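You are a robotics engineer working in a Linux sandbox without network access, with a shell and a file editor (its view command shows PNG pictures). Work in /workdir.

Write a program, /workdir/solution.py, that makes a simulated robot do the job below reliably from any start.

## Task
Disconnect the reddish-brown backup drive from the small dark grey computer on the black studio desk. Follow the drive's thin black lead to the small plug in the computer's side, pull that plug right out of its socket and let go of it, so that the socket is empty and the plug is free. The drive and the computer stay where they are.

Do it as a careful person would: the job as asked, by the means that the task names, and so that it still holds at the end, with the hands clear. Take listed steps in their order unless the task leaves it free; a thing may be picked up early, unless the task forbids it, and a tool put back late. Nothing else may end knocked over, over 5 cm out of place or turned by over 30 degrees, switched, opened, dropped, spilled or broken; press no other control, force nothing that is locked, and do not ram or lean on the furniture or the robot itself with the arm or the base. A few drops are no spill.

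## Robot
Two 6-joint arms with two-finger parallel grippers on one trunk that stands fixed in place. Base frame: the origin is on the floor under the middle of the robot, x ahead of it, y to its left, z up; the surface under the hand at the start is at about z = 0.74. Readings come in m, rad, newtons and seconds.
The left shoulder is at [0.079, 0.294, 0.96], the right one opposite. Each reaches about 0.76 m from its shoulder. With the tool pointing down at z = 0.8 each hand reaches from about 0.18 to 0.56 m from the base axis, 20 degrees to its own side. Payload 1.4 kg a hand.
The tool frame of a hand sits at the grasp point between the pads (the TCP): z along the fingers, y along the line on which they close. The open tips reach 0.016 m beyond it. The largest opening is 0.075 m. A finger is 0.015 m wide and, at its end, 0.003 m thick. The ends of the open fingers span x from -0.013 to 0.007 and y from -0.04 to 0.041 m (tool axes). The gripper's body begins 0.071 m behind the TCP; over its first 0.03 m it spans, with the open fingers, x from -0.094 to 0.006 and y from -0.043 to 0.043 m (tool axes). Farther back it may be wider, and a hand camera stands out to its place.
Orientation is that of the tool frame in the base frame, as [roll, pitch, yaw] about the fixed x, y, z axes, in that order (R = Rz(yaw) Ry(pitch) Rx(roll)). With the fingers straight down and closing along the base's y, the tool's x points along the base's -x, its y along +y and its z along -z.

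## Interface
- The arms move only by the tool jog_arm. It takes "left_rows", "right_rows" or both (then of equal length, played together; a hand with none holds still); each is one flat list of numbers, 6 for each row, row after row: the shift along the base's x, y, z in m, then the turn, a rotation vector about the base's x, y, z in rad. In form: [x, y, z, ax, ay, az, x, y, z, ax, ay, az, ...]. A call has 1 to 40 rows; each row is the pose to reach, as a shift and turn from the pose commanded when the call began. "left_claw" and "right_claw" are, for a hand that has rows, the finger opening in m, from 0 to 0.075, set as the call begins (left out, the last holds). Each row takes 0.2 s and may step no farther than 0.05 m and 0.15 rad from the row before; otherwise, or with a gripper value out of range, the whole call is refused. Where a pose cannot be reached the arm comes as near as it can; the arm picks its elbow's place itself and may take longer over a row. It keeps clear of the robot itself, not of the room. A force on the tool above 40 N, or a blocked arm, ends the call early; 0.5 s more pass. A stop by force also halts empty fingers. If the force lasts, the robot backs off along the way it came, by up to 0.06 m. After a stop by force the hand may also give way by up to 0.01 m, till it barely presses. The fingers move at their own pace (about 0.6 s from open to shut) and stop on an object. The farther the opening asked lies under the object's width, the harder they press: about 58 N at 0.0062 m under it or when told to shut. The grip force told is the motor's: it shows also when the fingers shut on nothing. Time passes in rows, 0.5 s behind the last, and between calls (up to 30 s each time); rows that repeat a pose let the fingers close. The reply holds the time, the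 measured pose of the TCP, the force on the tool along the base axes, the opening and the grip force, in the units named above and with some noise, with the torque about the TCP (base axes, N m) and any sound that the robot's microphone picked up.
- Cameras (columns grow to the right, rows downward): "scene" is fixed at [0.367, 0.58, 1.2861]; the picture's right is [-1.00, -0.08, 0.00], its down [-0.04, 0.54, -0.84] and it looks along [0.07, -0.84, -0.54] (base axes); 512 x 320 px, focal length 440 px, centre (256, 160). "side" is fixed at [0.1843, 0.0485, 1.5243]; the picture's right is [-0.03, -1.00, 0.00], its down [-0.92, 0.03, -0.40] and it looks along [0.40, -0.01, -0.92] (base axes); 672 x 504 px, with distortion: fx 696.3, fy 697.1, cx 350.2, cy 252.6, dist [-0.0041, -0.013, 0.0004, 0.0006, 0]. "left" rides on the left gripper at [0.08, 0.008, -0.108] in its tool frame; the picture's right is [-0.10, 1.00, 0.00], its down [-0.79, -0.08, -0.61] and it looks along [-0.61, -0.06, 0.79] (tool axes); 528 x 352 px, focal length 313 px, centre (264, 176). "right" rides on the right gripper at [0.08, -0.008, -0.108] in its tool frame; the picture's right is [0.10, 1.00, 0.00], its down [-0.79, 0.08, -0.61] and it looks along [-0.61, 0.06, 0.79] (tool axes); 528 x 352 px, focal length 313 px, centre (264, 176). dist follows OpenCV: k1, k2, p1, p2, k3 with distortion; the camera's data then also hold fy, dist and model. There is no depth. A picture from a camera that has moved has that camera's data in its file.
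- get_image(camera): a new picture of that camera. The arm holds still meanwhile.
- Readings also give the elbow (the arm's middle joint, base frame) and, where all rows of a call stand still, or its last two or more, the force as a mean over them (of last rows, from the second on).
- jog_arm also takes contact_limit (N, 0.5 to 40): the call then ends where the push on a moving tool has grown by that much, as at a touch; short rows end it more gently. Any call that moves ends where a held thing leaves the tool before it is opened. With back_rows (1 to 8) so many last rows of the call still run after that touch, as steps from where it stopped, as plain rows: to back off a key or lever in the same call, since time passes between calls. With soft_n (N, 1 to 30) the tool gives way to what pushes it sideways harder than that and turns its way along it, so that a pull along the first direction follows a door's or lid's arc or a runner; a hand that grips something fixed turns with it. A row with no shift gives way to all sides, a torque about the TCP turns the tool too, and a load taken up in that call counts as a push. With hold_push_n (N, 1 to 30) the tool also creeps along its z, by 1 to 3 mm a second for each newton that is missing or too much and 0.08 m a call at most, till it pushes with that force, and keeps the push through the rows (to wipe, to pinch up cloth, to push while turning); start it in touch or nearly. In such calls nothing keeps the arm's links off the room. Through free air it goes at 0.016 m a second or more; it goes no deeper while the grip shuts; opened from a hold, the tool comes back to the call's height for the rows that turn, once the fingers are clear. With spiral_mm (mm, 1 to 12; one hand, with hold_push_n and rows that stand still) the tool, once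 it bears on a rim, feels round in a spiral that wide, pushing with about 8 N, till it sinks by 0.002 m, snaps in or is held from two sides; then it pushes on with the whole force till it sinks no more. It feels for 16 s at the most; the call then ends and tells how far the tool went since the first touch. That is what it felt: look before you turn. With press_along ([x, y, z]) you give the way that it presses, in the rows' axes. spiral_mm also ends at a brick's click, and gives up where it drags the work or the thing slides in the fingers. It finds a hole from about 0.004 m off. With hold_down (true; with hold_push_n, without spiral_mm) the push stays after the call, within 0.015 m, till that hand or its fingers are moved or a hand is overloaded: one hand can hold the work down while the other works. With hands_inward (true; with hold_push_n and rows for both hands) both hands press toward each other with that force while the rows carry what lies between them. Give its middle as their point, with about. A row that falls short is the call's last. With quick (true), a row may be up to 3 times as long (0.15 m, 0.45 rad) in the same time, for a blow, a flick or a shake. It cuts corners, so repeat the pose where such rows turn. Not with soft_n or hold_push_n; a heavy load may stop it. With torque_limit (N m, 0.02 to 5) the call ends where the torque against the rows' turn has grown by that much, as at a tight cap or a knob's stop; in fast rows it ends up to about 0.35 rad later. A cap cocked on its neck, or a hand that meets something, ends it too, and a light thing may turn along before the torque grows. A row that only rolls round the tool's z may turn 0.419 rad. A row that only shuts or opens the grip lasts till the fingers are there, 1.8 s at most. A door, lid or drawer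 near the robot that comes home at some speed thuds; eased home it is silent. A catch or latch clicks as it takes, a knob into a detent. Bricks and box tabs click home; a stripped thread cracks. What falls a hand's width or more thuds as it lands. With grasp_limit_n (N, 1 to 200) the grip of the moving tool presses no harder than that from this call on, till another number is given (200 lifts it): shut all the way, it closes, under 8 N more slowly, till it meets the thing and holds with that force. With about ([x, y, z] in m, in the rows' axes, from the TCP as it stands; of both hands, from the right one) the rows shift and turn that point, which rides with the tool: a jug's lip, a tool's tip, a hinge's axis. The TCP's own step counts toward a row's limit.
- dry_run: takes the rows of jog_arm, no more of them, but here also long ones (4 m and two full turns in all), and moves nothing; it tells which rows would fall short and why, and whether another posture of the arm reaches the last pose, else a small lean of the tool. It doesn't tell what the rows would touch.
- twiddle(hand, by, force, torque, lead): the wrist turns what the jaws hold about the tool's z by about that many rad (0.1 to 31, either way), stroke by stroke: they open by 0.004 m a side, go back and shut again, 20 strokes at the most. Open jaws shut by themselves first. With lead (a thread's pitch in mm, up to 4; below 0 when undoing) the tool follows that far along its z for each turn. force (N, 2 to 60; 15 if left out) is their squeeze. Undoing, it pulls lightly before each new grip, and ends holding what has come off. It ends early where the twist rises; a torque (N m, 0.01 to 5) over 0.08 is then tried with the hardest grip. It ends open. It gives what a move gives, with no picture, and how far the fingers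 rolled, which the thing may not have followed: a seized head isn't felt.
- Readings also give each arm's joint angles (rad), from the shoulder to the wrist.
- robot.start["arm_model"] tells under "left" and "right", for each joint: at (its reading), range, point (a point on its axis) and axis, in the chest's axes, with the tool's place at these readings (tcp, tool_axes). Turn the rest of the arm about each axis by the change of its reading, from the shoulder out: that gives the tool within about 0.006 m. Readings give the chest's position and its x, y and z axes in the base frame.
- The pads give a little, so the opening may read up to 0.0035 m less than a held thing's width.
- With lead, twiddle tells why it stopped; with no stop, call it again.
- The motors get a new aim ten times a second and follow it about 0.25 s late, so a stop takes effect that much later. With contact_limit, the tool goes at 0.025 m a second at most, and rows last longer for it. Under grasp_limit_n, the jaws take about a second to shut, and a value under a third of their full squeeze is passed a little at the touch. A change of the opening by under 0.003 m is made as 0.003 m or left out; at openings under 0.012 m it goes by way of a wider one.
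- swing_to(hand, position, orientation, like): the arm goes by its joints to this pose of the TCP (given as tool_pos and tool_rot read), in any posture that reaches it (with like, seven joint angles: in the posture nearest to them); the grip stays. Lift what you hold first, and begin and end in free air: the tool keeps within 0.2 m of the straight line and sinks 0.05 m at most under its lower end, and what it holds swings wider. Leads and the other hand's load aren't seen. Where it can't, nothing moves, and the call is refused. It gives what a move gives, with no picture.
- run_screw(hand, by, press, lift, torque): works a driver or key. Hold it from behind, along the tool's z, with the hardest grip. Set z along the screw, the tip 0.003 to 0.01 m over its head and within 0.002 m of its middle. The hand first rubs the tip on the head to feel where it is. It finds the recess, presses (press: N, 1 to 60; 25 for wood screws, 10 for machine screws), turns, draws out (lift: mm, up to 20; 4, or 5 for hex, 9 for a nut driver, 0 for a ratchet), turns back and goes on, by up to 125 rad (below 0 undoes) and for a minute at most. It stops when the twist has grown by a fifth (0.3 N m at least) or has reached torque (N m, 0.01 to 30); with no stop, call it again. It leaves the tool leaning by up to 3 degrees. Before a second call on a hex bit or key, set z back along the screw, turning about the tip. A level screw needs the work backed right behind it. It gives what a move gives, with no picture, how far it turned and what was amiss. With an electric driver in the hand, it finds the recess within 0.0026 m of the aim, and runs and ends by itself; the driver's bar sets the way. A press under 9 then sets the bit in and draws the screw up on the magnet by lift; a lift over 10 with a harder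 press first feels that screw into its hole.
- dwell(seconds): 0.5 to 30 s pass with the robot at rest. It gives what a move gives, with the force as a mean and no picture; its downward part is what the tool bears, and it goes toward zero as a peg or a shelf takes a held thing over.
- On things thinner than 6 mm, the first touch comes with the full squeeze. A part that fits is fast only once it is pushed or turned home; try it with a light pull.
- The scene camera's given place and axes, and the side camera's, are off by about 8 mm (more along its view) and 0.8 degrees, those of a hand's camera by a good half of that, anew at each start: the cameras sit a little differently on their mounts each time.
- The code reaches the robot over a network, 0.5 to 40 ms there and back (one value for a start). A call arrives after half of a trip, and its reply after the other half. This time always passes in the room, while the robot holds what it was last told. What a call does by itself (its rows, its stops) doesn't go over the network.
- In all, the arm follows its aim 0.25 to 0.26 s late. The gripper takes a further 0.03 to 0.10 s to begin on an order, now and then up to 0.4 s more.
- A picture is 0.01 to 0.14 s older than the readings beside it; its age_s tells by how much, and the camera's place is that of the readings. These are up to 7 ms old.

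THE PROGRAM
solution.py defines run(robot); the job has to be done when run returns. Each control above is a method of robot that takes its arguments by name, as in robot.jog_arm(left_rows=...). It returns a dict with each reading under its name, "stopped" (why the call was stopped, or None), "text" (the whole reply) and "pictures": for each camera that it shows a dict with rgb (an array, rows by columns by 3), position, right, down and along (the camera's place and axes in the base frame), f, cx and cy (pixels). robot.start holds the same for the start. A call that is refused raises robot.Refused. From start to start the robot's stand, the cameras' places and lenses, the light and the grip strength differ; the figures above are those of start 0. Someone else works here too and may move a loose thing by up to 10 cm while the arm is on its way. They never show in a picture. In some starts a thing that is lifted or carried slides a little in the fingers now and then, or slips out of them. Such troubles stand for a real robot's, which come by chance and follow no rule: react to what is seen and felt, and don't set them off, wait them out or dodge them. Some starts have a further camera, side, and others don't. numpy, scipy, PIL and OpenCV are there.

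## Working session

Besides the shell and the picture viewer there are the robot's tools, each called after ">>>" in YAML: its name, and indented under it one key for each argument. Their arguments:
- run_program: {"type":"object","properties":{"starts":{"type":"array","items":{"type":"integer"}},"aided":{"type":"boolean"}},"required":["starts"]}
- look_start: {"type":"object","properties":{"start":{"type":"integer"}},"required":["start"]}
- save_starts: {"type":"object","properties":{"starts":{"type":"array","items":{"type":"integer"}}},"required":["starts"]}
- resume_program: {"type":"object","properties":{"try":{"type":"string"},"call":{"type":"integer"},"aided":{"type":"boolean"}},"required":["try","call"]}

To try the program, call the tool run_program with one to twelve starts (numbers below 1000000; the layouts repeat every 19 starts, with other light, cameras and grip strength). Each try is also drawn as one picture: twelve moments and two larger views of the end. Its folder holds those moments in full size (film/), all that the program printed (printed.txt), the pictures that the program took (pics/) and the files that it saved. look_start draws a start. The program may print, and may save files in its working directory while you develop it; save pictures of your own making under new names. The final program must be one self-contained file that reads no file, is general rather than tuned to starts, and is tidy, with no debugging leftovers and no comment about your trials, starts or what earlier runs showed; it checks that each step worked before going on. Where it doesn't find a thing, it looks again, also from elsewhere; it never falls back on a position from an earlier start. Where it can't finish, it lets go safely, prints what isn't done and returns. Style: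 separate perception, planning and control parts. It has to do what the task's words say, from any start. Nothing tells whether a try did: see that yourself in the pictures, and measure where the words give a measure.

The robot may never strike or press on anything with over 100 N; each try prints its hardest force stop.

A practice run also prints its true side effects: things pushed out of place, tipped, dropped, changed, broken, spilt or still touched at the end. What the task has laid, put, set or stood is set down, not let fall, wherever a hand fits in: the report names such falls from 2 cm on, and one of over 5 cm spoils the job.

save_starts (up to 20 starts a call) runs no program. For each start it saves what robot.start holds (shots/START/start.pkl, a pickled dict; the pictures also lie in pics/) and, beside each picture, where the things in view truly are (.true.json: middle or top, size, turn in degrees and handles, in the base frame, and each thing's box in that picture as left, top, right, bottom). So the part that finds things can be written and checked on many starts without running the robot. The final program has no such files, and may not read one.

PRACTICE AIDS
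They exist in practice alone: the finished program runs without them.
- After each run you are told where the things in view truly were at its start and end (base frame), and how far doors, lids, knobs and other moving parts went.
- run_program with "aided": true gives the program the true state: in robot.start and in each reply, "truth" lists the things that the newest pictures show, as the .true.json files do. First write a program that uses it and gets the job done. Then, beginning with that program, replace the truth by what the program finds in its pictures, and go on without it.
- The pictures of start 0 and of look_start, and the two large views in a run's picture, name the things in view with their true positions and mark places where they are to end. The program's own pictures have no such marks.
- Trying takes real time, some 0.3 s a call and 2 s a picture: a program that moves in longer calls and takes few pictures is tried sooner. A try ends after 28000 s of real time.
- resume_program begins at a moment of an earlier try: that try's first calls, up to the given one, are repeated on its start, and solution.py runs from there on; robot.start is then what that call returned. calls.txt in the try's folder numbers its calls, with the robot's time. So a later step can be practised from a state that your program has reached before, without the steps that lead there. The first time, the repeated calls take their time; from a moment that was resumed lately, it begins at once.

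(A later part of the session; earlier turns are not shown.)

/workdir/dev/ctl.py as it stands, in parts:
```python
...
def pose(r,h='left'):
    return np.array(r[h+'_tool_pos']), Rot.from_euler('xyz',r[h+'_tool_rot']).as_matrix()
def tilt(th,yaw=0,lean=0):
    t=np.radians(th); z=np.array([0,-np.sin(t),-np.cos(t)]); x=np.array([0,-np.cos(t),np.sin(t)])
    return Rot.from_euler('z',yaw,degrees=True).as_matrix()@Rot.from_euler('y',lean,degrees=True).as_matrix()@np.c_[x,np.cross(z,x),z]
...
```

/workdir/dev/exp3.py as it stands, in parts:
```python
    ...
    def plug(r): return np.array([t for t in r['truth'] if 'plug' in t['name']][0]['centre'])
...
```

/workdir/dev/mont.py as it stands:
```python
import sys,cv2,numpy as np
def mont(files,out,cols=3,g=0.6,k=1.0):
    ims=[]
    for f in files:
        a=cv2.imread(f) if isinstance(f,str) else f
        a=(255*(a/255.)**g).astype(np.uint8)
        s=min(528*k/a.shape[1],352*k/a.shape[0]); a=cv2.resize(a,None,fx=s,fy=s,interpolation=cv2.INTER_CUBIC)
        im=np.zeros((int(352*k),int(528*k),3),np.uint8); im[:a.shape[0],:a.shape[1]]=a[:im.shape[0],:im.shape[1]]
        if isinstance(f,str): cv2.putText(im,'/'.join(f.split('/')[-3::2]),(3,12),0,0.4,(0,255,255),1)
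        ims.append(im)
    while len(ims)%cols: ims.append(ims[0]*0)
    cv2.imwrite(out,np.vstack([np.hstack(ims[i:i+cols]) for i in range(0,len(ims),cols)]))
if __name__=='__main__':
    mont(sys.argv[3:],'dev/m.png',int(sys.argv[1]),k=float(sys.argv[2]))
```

```bash
cd /workdir; for s in 3 7 8; do grep -E "^(shut|down|open)" runs/006_start$s/out.txt | cut -c1-230; done; ls runs/006_start7/film; python3 dev/mont.py 3 1 runs/006_start7/film/0[6-8]* runs/006_start9/film/0[6-8]* $(ls runs/006_start7/pics/*left.png | tail -3)
```

```text
shut 14.7 [0.5381, 0.0381, 0.7944] [-179.   -39.9  -90. ] F [-3.9, 0.5, 1.7] T [0.06, 0.1, -0.13] op 0.0156 60.1 [0.25, 1.075, 0.0, 1.23, 0.613, 0.904, 1.904] None
down 23.2 [0.558, 0.0673, 0.7882] [-177.3  -37.8  -92.7] F [-3.9, -1.6, 5.1] T [0.02, -0.15, -0.07] op 0.0156 60.1 [0.19, 1.159, 0.0, 1.061, 0.752, 0.929, 1.787] None
down 24.6 [0.5631, 0.0666, 0.7829] [-176.2  -37.4  -92.9] F [-0.6, -4.8, 6.4] T [0.14, -0.15, -0.19] op 0.0153 59.4 [0.192, 1.175, 0.0, 1.049, 0.731, 0.939, 1.796] None
down 25.9 [0.5648, 0.0661, 0.7793] [-176.7  -37.2  -92.6] F [-1.9, -5.3, 8.3] T [0.2, -0.21, -0.22] op 0.0153 59.9 [0.194, 1.196, 0.0, 1.021, 0.745, 0.941, 1.798] None
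open 27.7 [0.5528, 0.0881, 0.7531] [176.2 -33.3 -85.6] F [-2.0, -1.4, 5.8] T [-0.05, -0.06, 0.0] op 0.0354 0.1 [0.168, 1.216, 0.0, 1.045, 0.796, 0.991, 1.82] None
shut 14.9 [0.5312, -0.0135, 0.7953] [179.8 -40.6 -90.8] F [0.0, 0.0, 2.1] T [0.06, -0.04, -0.12] op 0.0156 54.8 [0.347, 1.121, 0.0, 1.145, 0.607, 0.906, 1.995] None
down 27.2 [0.5583, 0.0157, 0.7863] [-177.   -38.   -92.9] F [-6.3, -1.3, 6.1] T [0.04, -0.15, -0.16] op 0.0148 55.2 [0.288, 1.199, 0.0, 0.995, 0.705, 0.946, 1.906] None
down 28.6 [0.5636, 0.0151, 0.7829] [-177.4  -37.7  -92.1] F [-2.5, -5.4, 6.8] T [0.12, -0.17, -0.16] op 0.0148 55.3 [0.288, 1.229, 0.0, 0.942, 0.728, 0.951, 1.916] None
down 29.9 [0.5632, 0.0131, 0.779] [-176.2  -37.8  -93. ] F [5.9, -7.3, 7.4] T [0.21, -0.14, -0.22] op 0.0148 55.8 [0.291, 1.227, 0.0, 0.969, 0.686, 0.953, 1.916] None
open 31.7 [0.5544, 0.0287, 0.7592] [178.9 -34.5 -88.7] F [-0.3, -3.7, 6.5] T [0.02, -0.22, -0.11] op 0.035 0.3 [0.278, 1.243, 0.0, 0.977, 0.742, 0.993, 1.918] None
shut 14.7 [0.4872, -0.0127, 0.7974] [-179.9  -40.4  -90. ] F [-1.8, 1.7, 2.2] T [0.21, -0.01, -0.08] op 0.0153 59.0 [0.382, 0.944, 0.0, 1.499, 0.389, 0.927, 2.058] None
down 25.3 [0.5034, 0.0242, 0.7826] [-178.9  -36.4  -91.2] F [-3.5, -0.7, 2.4] T [0.0, -0.06, -0.08] op 0.0153 59.2 [0.309, 0.99, 0.0, 1.422, 0.503, 0.972, 1.936] None
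down 26.4 [0.5088, 0.0214, 0.7741] [-178.7  -36.1  -91.5] F [-2.2, -0.6, 3.2] T [0.05, -0.09, -0.09] op 0.0153 59.0 [0.314, 1.026, 0.0, 1.382, 0.503, 0.979, 1.936] None
down 27.5 [0.5076, 0.0217, 0.7709] [-178.7  -35.9  -91.2] F [-0.2, -2.9, 4.1] T [0.03, -0.09, -0.09] op 0.0153 59.3 [0.314, 1.028, 0.0, 1.395, 0.487, 0.983, 1.943] None
open 29.3 [0.4982, 0.0344, 0.7538] [177.4 -32.5 -88.1] F [-1.0, -1.3, 2.7] T [-0.12, -0.07, -0.07] op 0.0354 0.0 [0.305, 1.042, 0.0, 1.405, 0.536, 1.023, 1.941] None
00_0s.png
01_6s.png
02_6s.png
03_12s.png
04_17s.png
05_17s.png
06_23s.png
07_23s.png
08_29s.png
09_35s.png
10_35s.png
11_35s.png
```

View /workdir/dev/m.png

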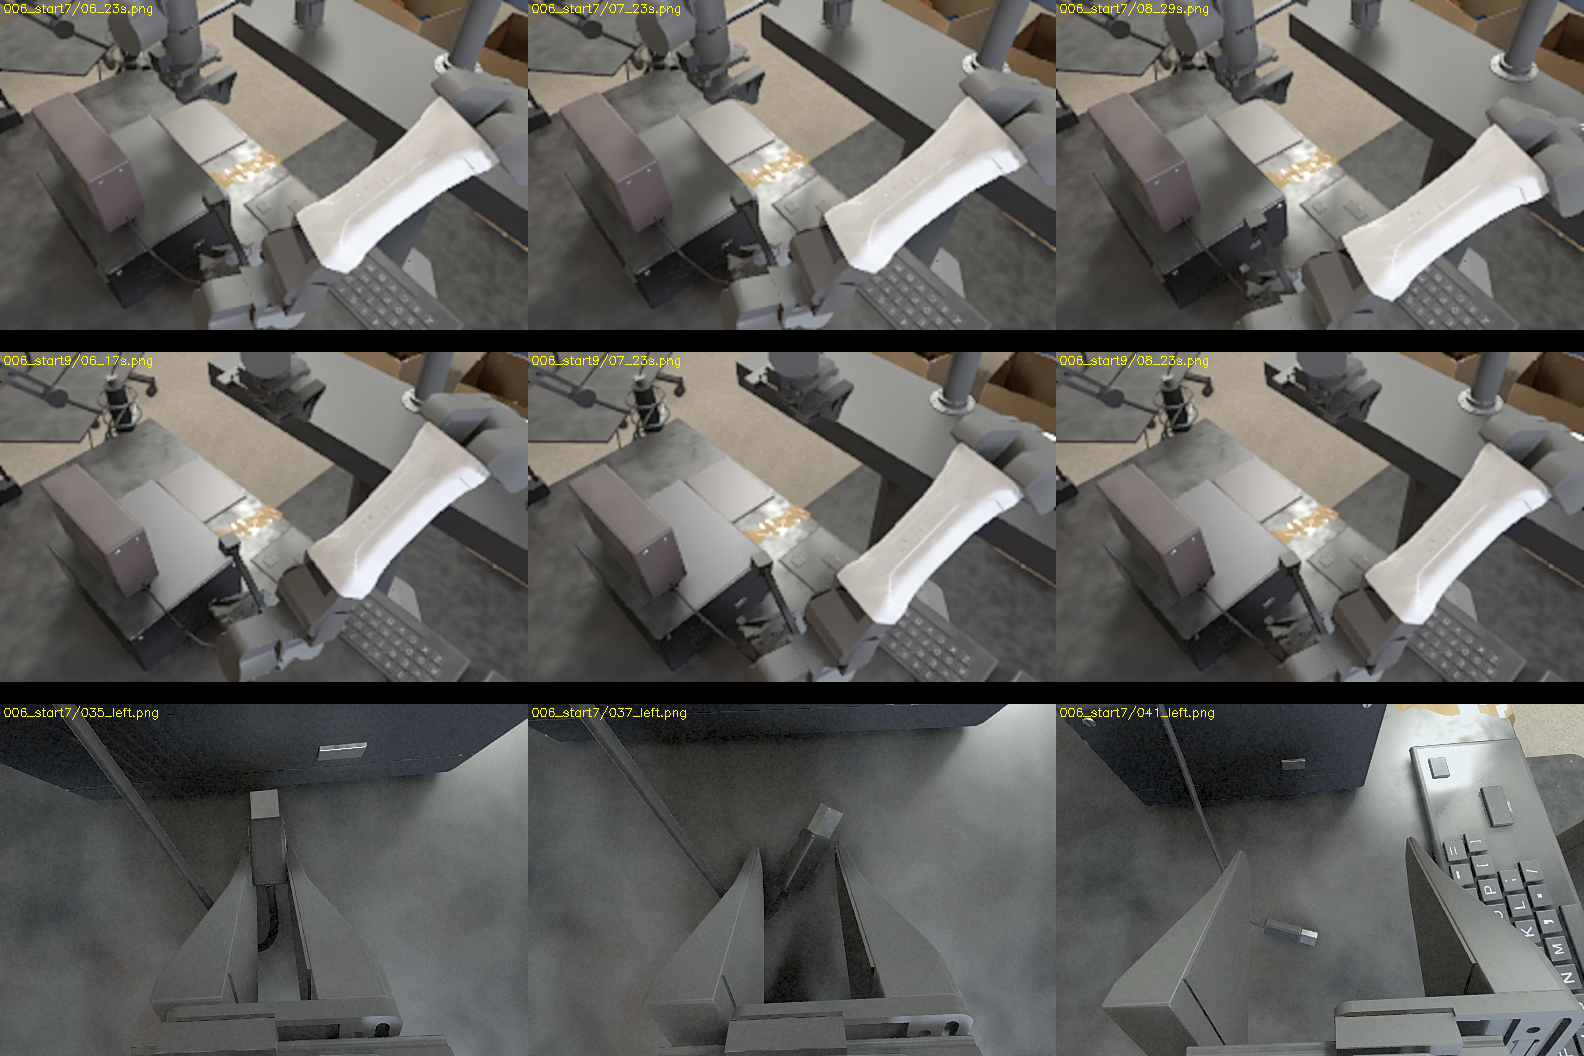

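```bash
cd /workdir
python3 dev/mont.py 3 1 $(for s in 3 4 5 6 7 8 9 10 11; do ls runs/006_start$s/pics/*left.png | sed -n '2p'; done)
```

```text
(no output)
```

View /workdir/dev/m.png

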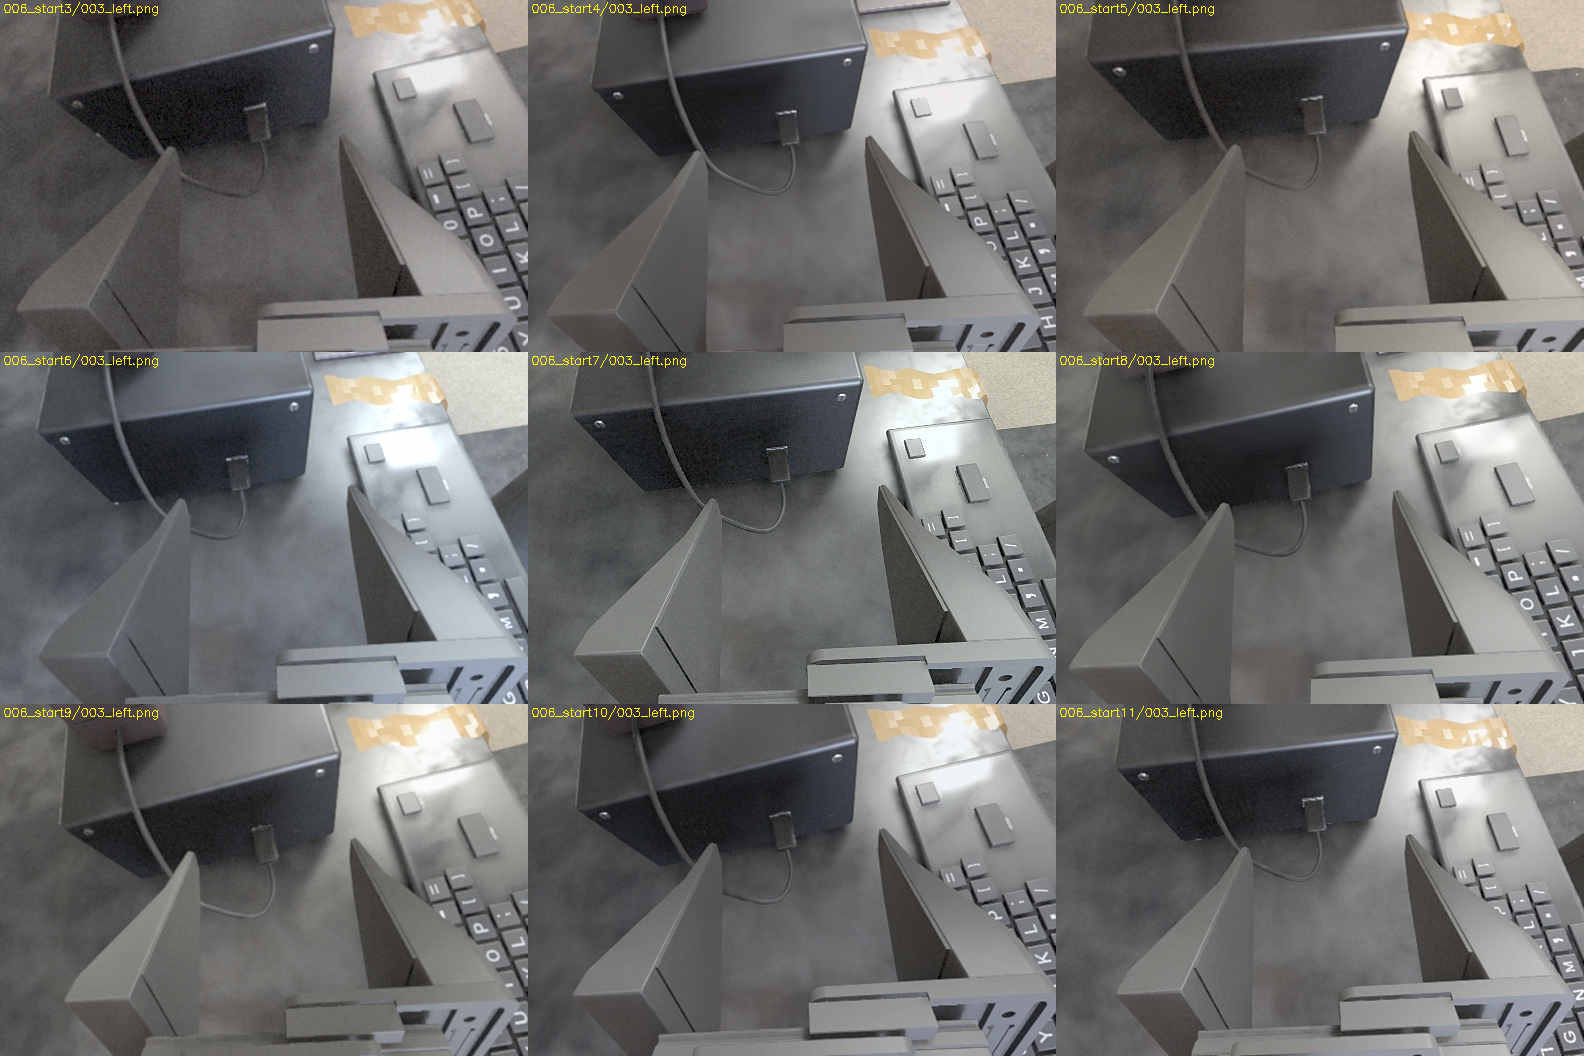

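```bash
cd /workdir; cat > dev/data.py <<'E'
import pickle,json,glob,numpy as np,re
def shot(i):
    s=pickle.load(open(f'/workdir/shots/{i}/start.pkl','rb'))
    for c in ['scene','side','left','right']:
        try: t=json.load(open(f'/workdir/shots/{i}/pics/000_{c}.true.json'))['things']
        except FileNotFoundError: continue
        pl=[x for x in t if 'plug' in x['name']]
        if pl: return s,np.array(pl[0]['centre'])
def shots(): return sorted(int(d.split('/')[-1]) for d in glob.glob('/workdir/shots/*'))
def plug_of_run(d):
    return np.array([float(x) for x in re.findall(r'-?[\d.]+',open(d+'/out.txt').readline())])
E
cat > dev/col.py <<'E'
import sys; sys.path.insert(0,'dev')
from data import *; import cv2
def proj(p,X):
    d=X-p['position']; z=d@p['along']; return np.c_[p['cx']+p['f']*(d@p['right'])/z,p['cy']+p['f']*(d@p['down'])/z]
out=[];maps=[]
for i in shots():
    s,P=shot(i)
    for c in ['scene','side']:
        p=s['pictures'][c]; a=cv2.GaussianBlur(p['rgb'].astype(np.float32),(0,0),1.5)+6
        L=np.log(a); r=L[...,0]-L[...,1]; b=L[...,2]-L[...,1]
        dark=a.sum(2)<np.percentile(a.sum(2),60)
        r0,b0=np.median(r[dark]),np.median(b[dark]); r-=r0;b-=b0
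        C=P+(0.075,-0.152,0.122); X=np.array([[x,y,z] for x in(-.02,.02) for y in(-.07,.07) for z in(-.045,.045)])+C
        m=np.zeros(r.shape,np.uint8); cv2.fillConvexPoly(m,cv2.convexHull(proj(p,X).astype(np.int32)),1); m=m>0
        if m.sum()>50: out.append((np.percentile(r[m],70),np.median(b[m]),r0,b0))
        if c=='scene' and i%4==0 or c=='side' and i%8==1:
            v=np.clip((np.minimum(r,r+1.5*b)-0.05)/0.12,0,1); maps.append(cv2.resize((v*255).astype(np.uint8),(320,200)))
print(np.round(np.percentile(out,[0,5,25,50,75,95,100],axis=0),3))
cv2.imwrite('dev/m.png',np.vstack([np.hstack(maps[i:i+5]) for i in range(0,15,5)]))
E
python3 dev/col.py
```

```text
[[ 0.008 -0.027 -0.043 -0.054]
 [ 0.028 -0.021 -0.032 -0.043]
 [ 0.116 -0.006  0.006 -0.019]
 [ 0.131  0.004  0.023  0.002]
 [ 0.156  0.028  0.04   0.02 ]
 [ 0.198  0.095  0.063  0.05 ]
 [ 0.217  0.103  0.084  0.094]]
```

View /workdir/dev/m.png

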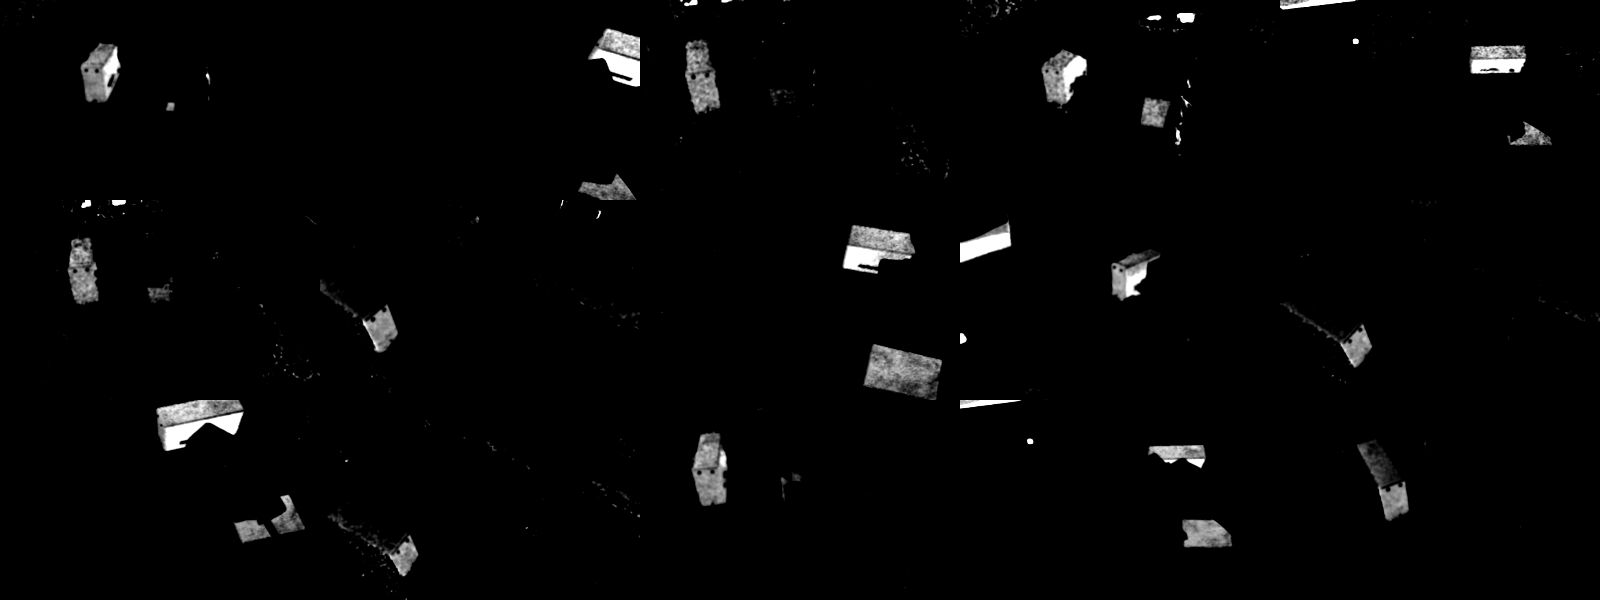

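```bash
cd /workdir; cat > dev/zoomf.py <<'E'
import cv2,numpy as np,glob
f=sorted(glob.glob('runs/006_start7/pics/*left.png'))
ims=[]
for g in f[1:3]:
    a=cv2.imread(g)[115:352,20:528]; a=(255*(a/255.)**0.6).astype(np.uint8); a=cv2.resize(a,None,fx=3,fy=3,interpolation=cv2.INTER_CUBIC)
    for u in range(40,528,20):
        for v in range(120,352,20):
            cv2.circle(a,((u-20)*3+1,(v-115)*3+1),1,(0,0,255),-1)
        cv2.putText(a,str(u),((u-20)*3-10,10),0,0.35,(0,255,255),1)
    for v in range(120,352,20): cv2.putText(a,str(v),(0,(v-115)*3+4),0,0.35,(0,255,255),1)
    ims.append(a)
cv2.imwrite('dev/m.png',np.vstack(ims))
E
python3 dev/zoomf.py
```

```text
(no output)
```

View /workdir/dev/m.png

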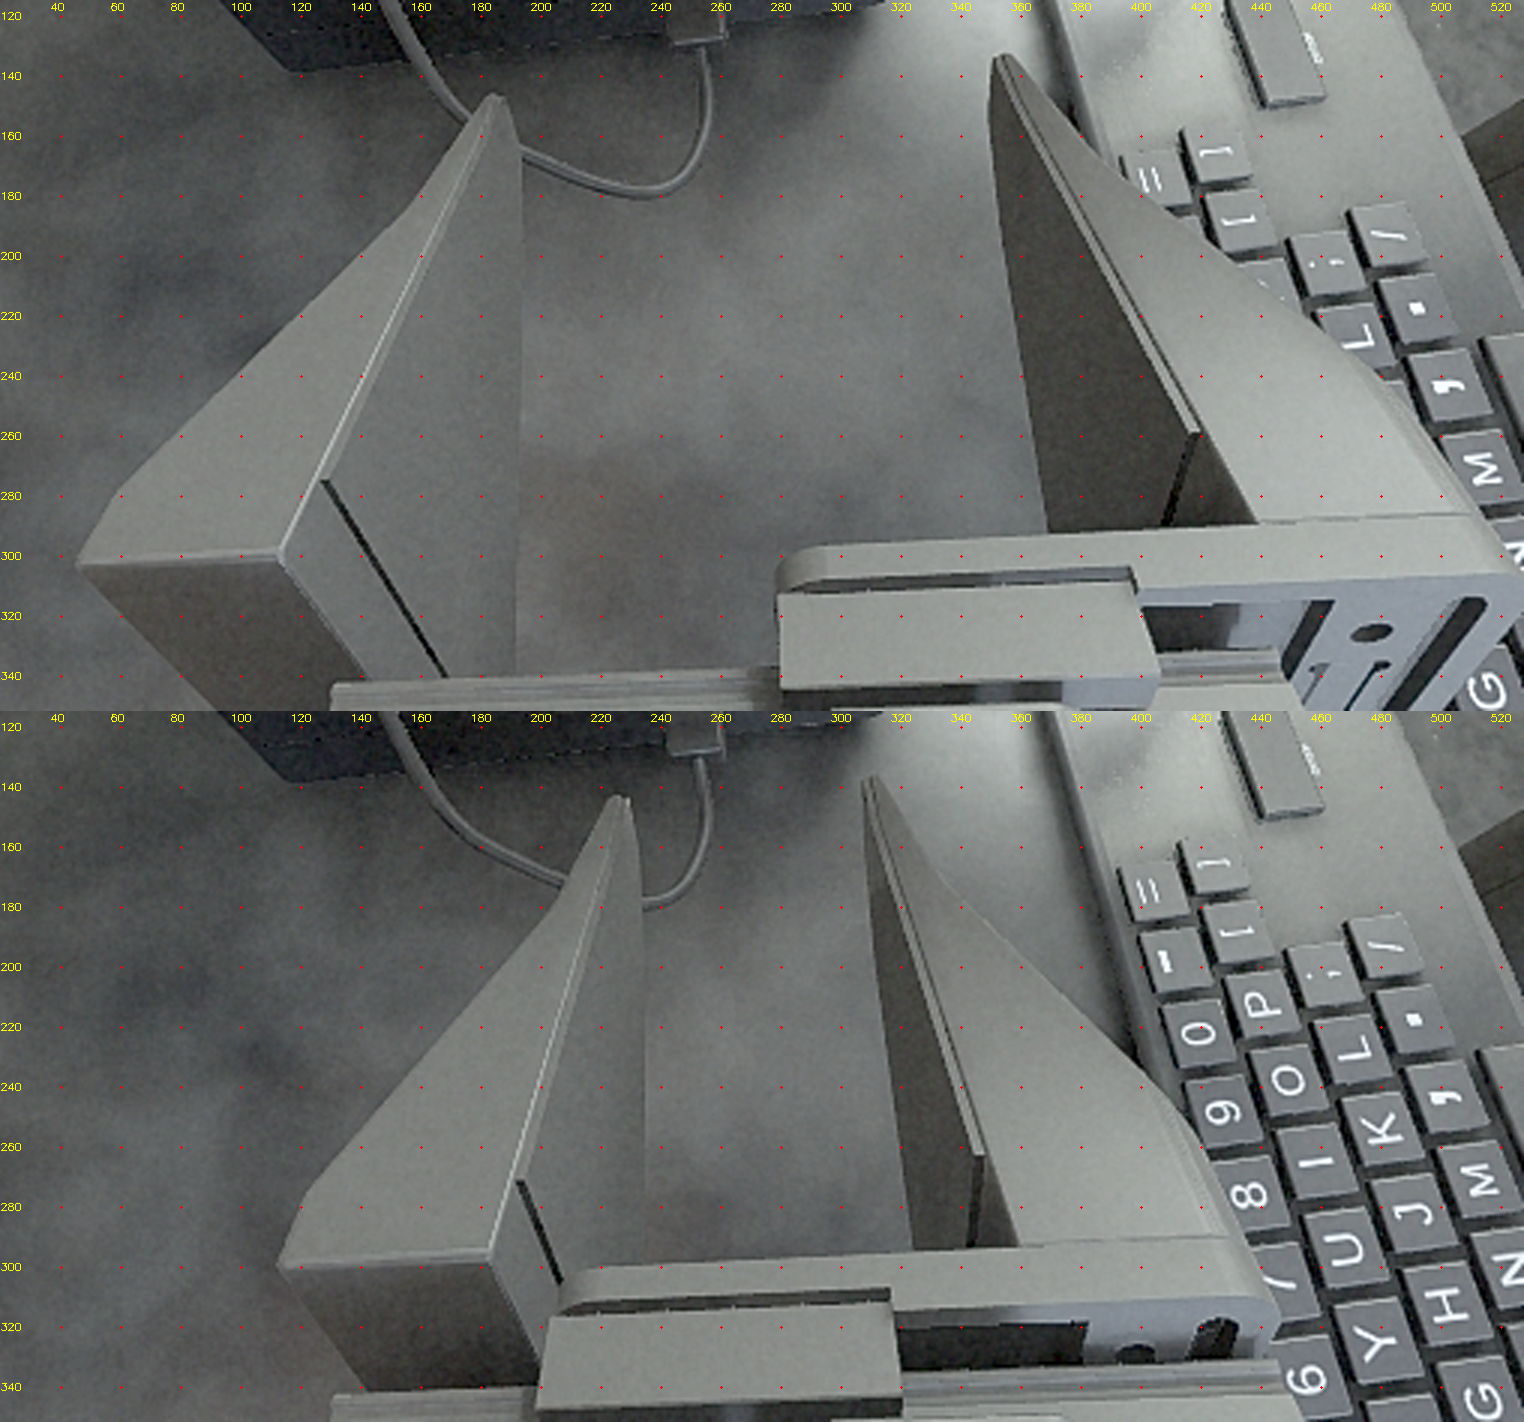

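```bash
cd /workdir; cat > dev/tri.py <<'E'
import pickle,numpy as np,sys
sys.path.insert(0,'dev'); from ctl import pose
np.set_printoptions(suppress=True,precision=4)
L=pickle.load(open('runs/006_start7/log.pkl','rb'))
for c,r,rd in L[:5]:
    p=r['pictures'][c]; t,R=pose(rd); Rc=np.c_[p['right'],p['down'],p['along']]
    C=R.T@(p['position']-t); M=R.T@Rc; print(rd['left_opening'],C,M.T.round(4).tolist(),p['age_s'])
c,r,rd=L[0];p=r['pictures'][c]; t,R=pose(rd); C=R.T@(p['position']-t); M=R.T@np.c_[p['right'],p['down'],p['along']]
def ray(u): d=M@np.array([(u[0]-264)/312.8,(u[1]-176)/312.8,1]); return d/np.linalg.norm(d)
pts={'tip':(-1,(185,147),(227,143)),'knee':(-1,(156,185),(202,182)),'oc':(-1,(59,279),(121,276)),'ob':(-1,(46,303),(112,299)),'ib':(-1,(113,299),(183,295)),'gr':(-1,(128,275),(193,271)),'ik':(-1,(193,165),(232,162)),
'tipR':(1,(354,133),(310,137)),'kneeR':(1,(392,171),(338,174)),'ocR':(1,(478,244),(405,245)),'ibR':(1,(438,288),(358,292)),'grR':(1,(418,259),(346,263)),'ikR':(1,(349,152),(308,157)),'car1':(1,(292,297),(219,300))}
for k,(s,a,b) in pts.items():
    A=np.zeros((3,3));B=np.zeros(3)
    for u,w in((a,L[0][2]['left_opening']),(b,L[1][2]['left_opening'])):
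        d=ray(u); o=C-np.array([0,s*w/2,0]); N=np.eye(3)-np.outer(d,d); A+=N;B+=N@o
    X=np.linalg.solve(A,B); d=ray(a); o=C-np.array([0,s*0.0375,0]); print(k,X*1000,'on x=6:',(o+d*(0.006-o[0])/d[0])*1000)
for s,us in((-1,[(193,165),(193.5,200),(193,260),(192,335)]),(1,[(349,152),(353,190),(360,240),(368,290)])):
    for u in us:
        d=ray(u); o=C-np.array([0,s*0.0375,0]); print(s,u,(o+d*(0-o[1])/d[1])*1000)
E
python3 dev/tri.py
```

```text
0.0749 [ 0.0791  0.0078 -0.1083] [[-0.0985, 0.9952, 0.0001], [-0.7887, -0.0781, -0.6097], [-0.6068, -0.0602, 0.7926]] 0.095
0.0361 [ 0.079   0.0081 -0.108 ] [[-0.0989, 0.9951, -0.002], [-0.7885, -0.0795, -0.6099], [-0.6071, -0.0588, 0.7924]] 0.092
0.0361 [ 0.0789  0.0081 -0.1078] [[-0.0974, 0.9952, 0.0006], [-0.7892, -0.0769, -0.6092], [-0.6063, -0.0599, 0.793]] 0.108
0.0361 [ 0.0786  0.0079 -0.108 ] [[-0.0983, 0.9952, -0.0005], [-0.7889, -0.0782, -0.6096], [-0.6067, -0.0595, 0.7928]] 0.113
0.0361 [ 0.0791  0.0079 -0.1079] [[-0.0984, 0.9952, -0.0005], [-0.7884, -0.0783, -0.6101], [-0.6072, -0.0596, 0.7923]] 0.095
tip [ 6.6345  1.9019 12.8784] on x=6: [ 6.      1.6211 13.7567]
knee [ 1.7117 -7.4154 -7.7209] on x=6: [  6.      -4.5066 -13.0994]
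oc [  3.1679 -24.5427 -52.3519] on x=6: [  6.     -21.9451 -54.3032]
ob [  2.8643 -24.493  -59.7986] on x=6: [  6.     -21.5551 -61.8341]
ib [  5.2836  -3.222  -61.3021] on x=6: [  6.      -2.6987 -61.766 ]
gr [  4.5622  -2.1332 -53.3078] on x=6: [  6.      -1.1664 -54.3743]
ik [-6.6265  1.6789 17.0331] on x=6: [ 6.      8.1358 -1.3511]
tipR [ 6.16    3.1783 13.02  ] on x=6: [ 6.      3.221  13.3925]
kneeR [  7.2171   9.9515 -16.9964] on x=6: [  6.      10.4709 -15.8066]
ocR [  7.1574  21.9921 -51.4853] on x=6: [  6.      22.5262 -51.1905]
ibR [  6.5255   6.1868 -64.0431] on x=6: [  6.       6.3838 -63.7775]
grR [  5.4261   5.2624 -54.4339] on x=6: [  6.       4.9272 -54.9124]
ikR [-5.9399  2.3784 15.6289] on x=6: [ 6.     -2.0723 -1.1683]
car1 [  3.6825 -29.7149 -62.5007] on x=6: [  6.     -29.7631 -64.0468]
-1 (193, 165) [-9.9869  0.     22.0274]
-1 (193.5, 200) [-21.596    0.       8.1721]
-1 (193, 260) [-38.4804   0.     -15.3824]
-1 (192, 335) [-56.6743   0.     -41.7182]
1 (349, 152) [0.5089 0.     6.8754]
1 (353, 190) [-11.45    0.     -4.832]
1 (360, 240) [-24.1799   0.     -21.8536]
1 (368, 290) [-34.3963  -0.     -38.4111]
```

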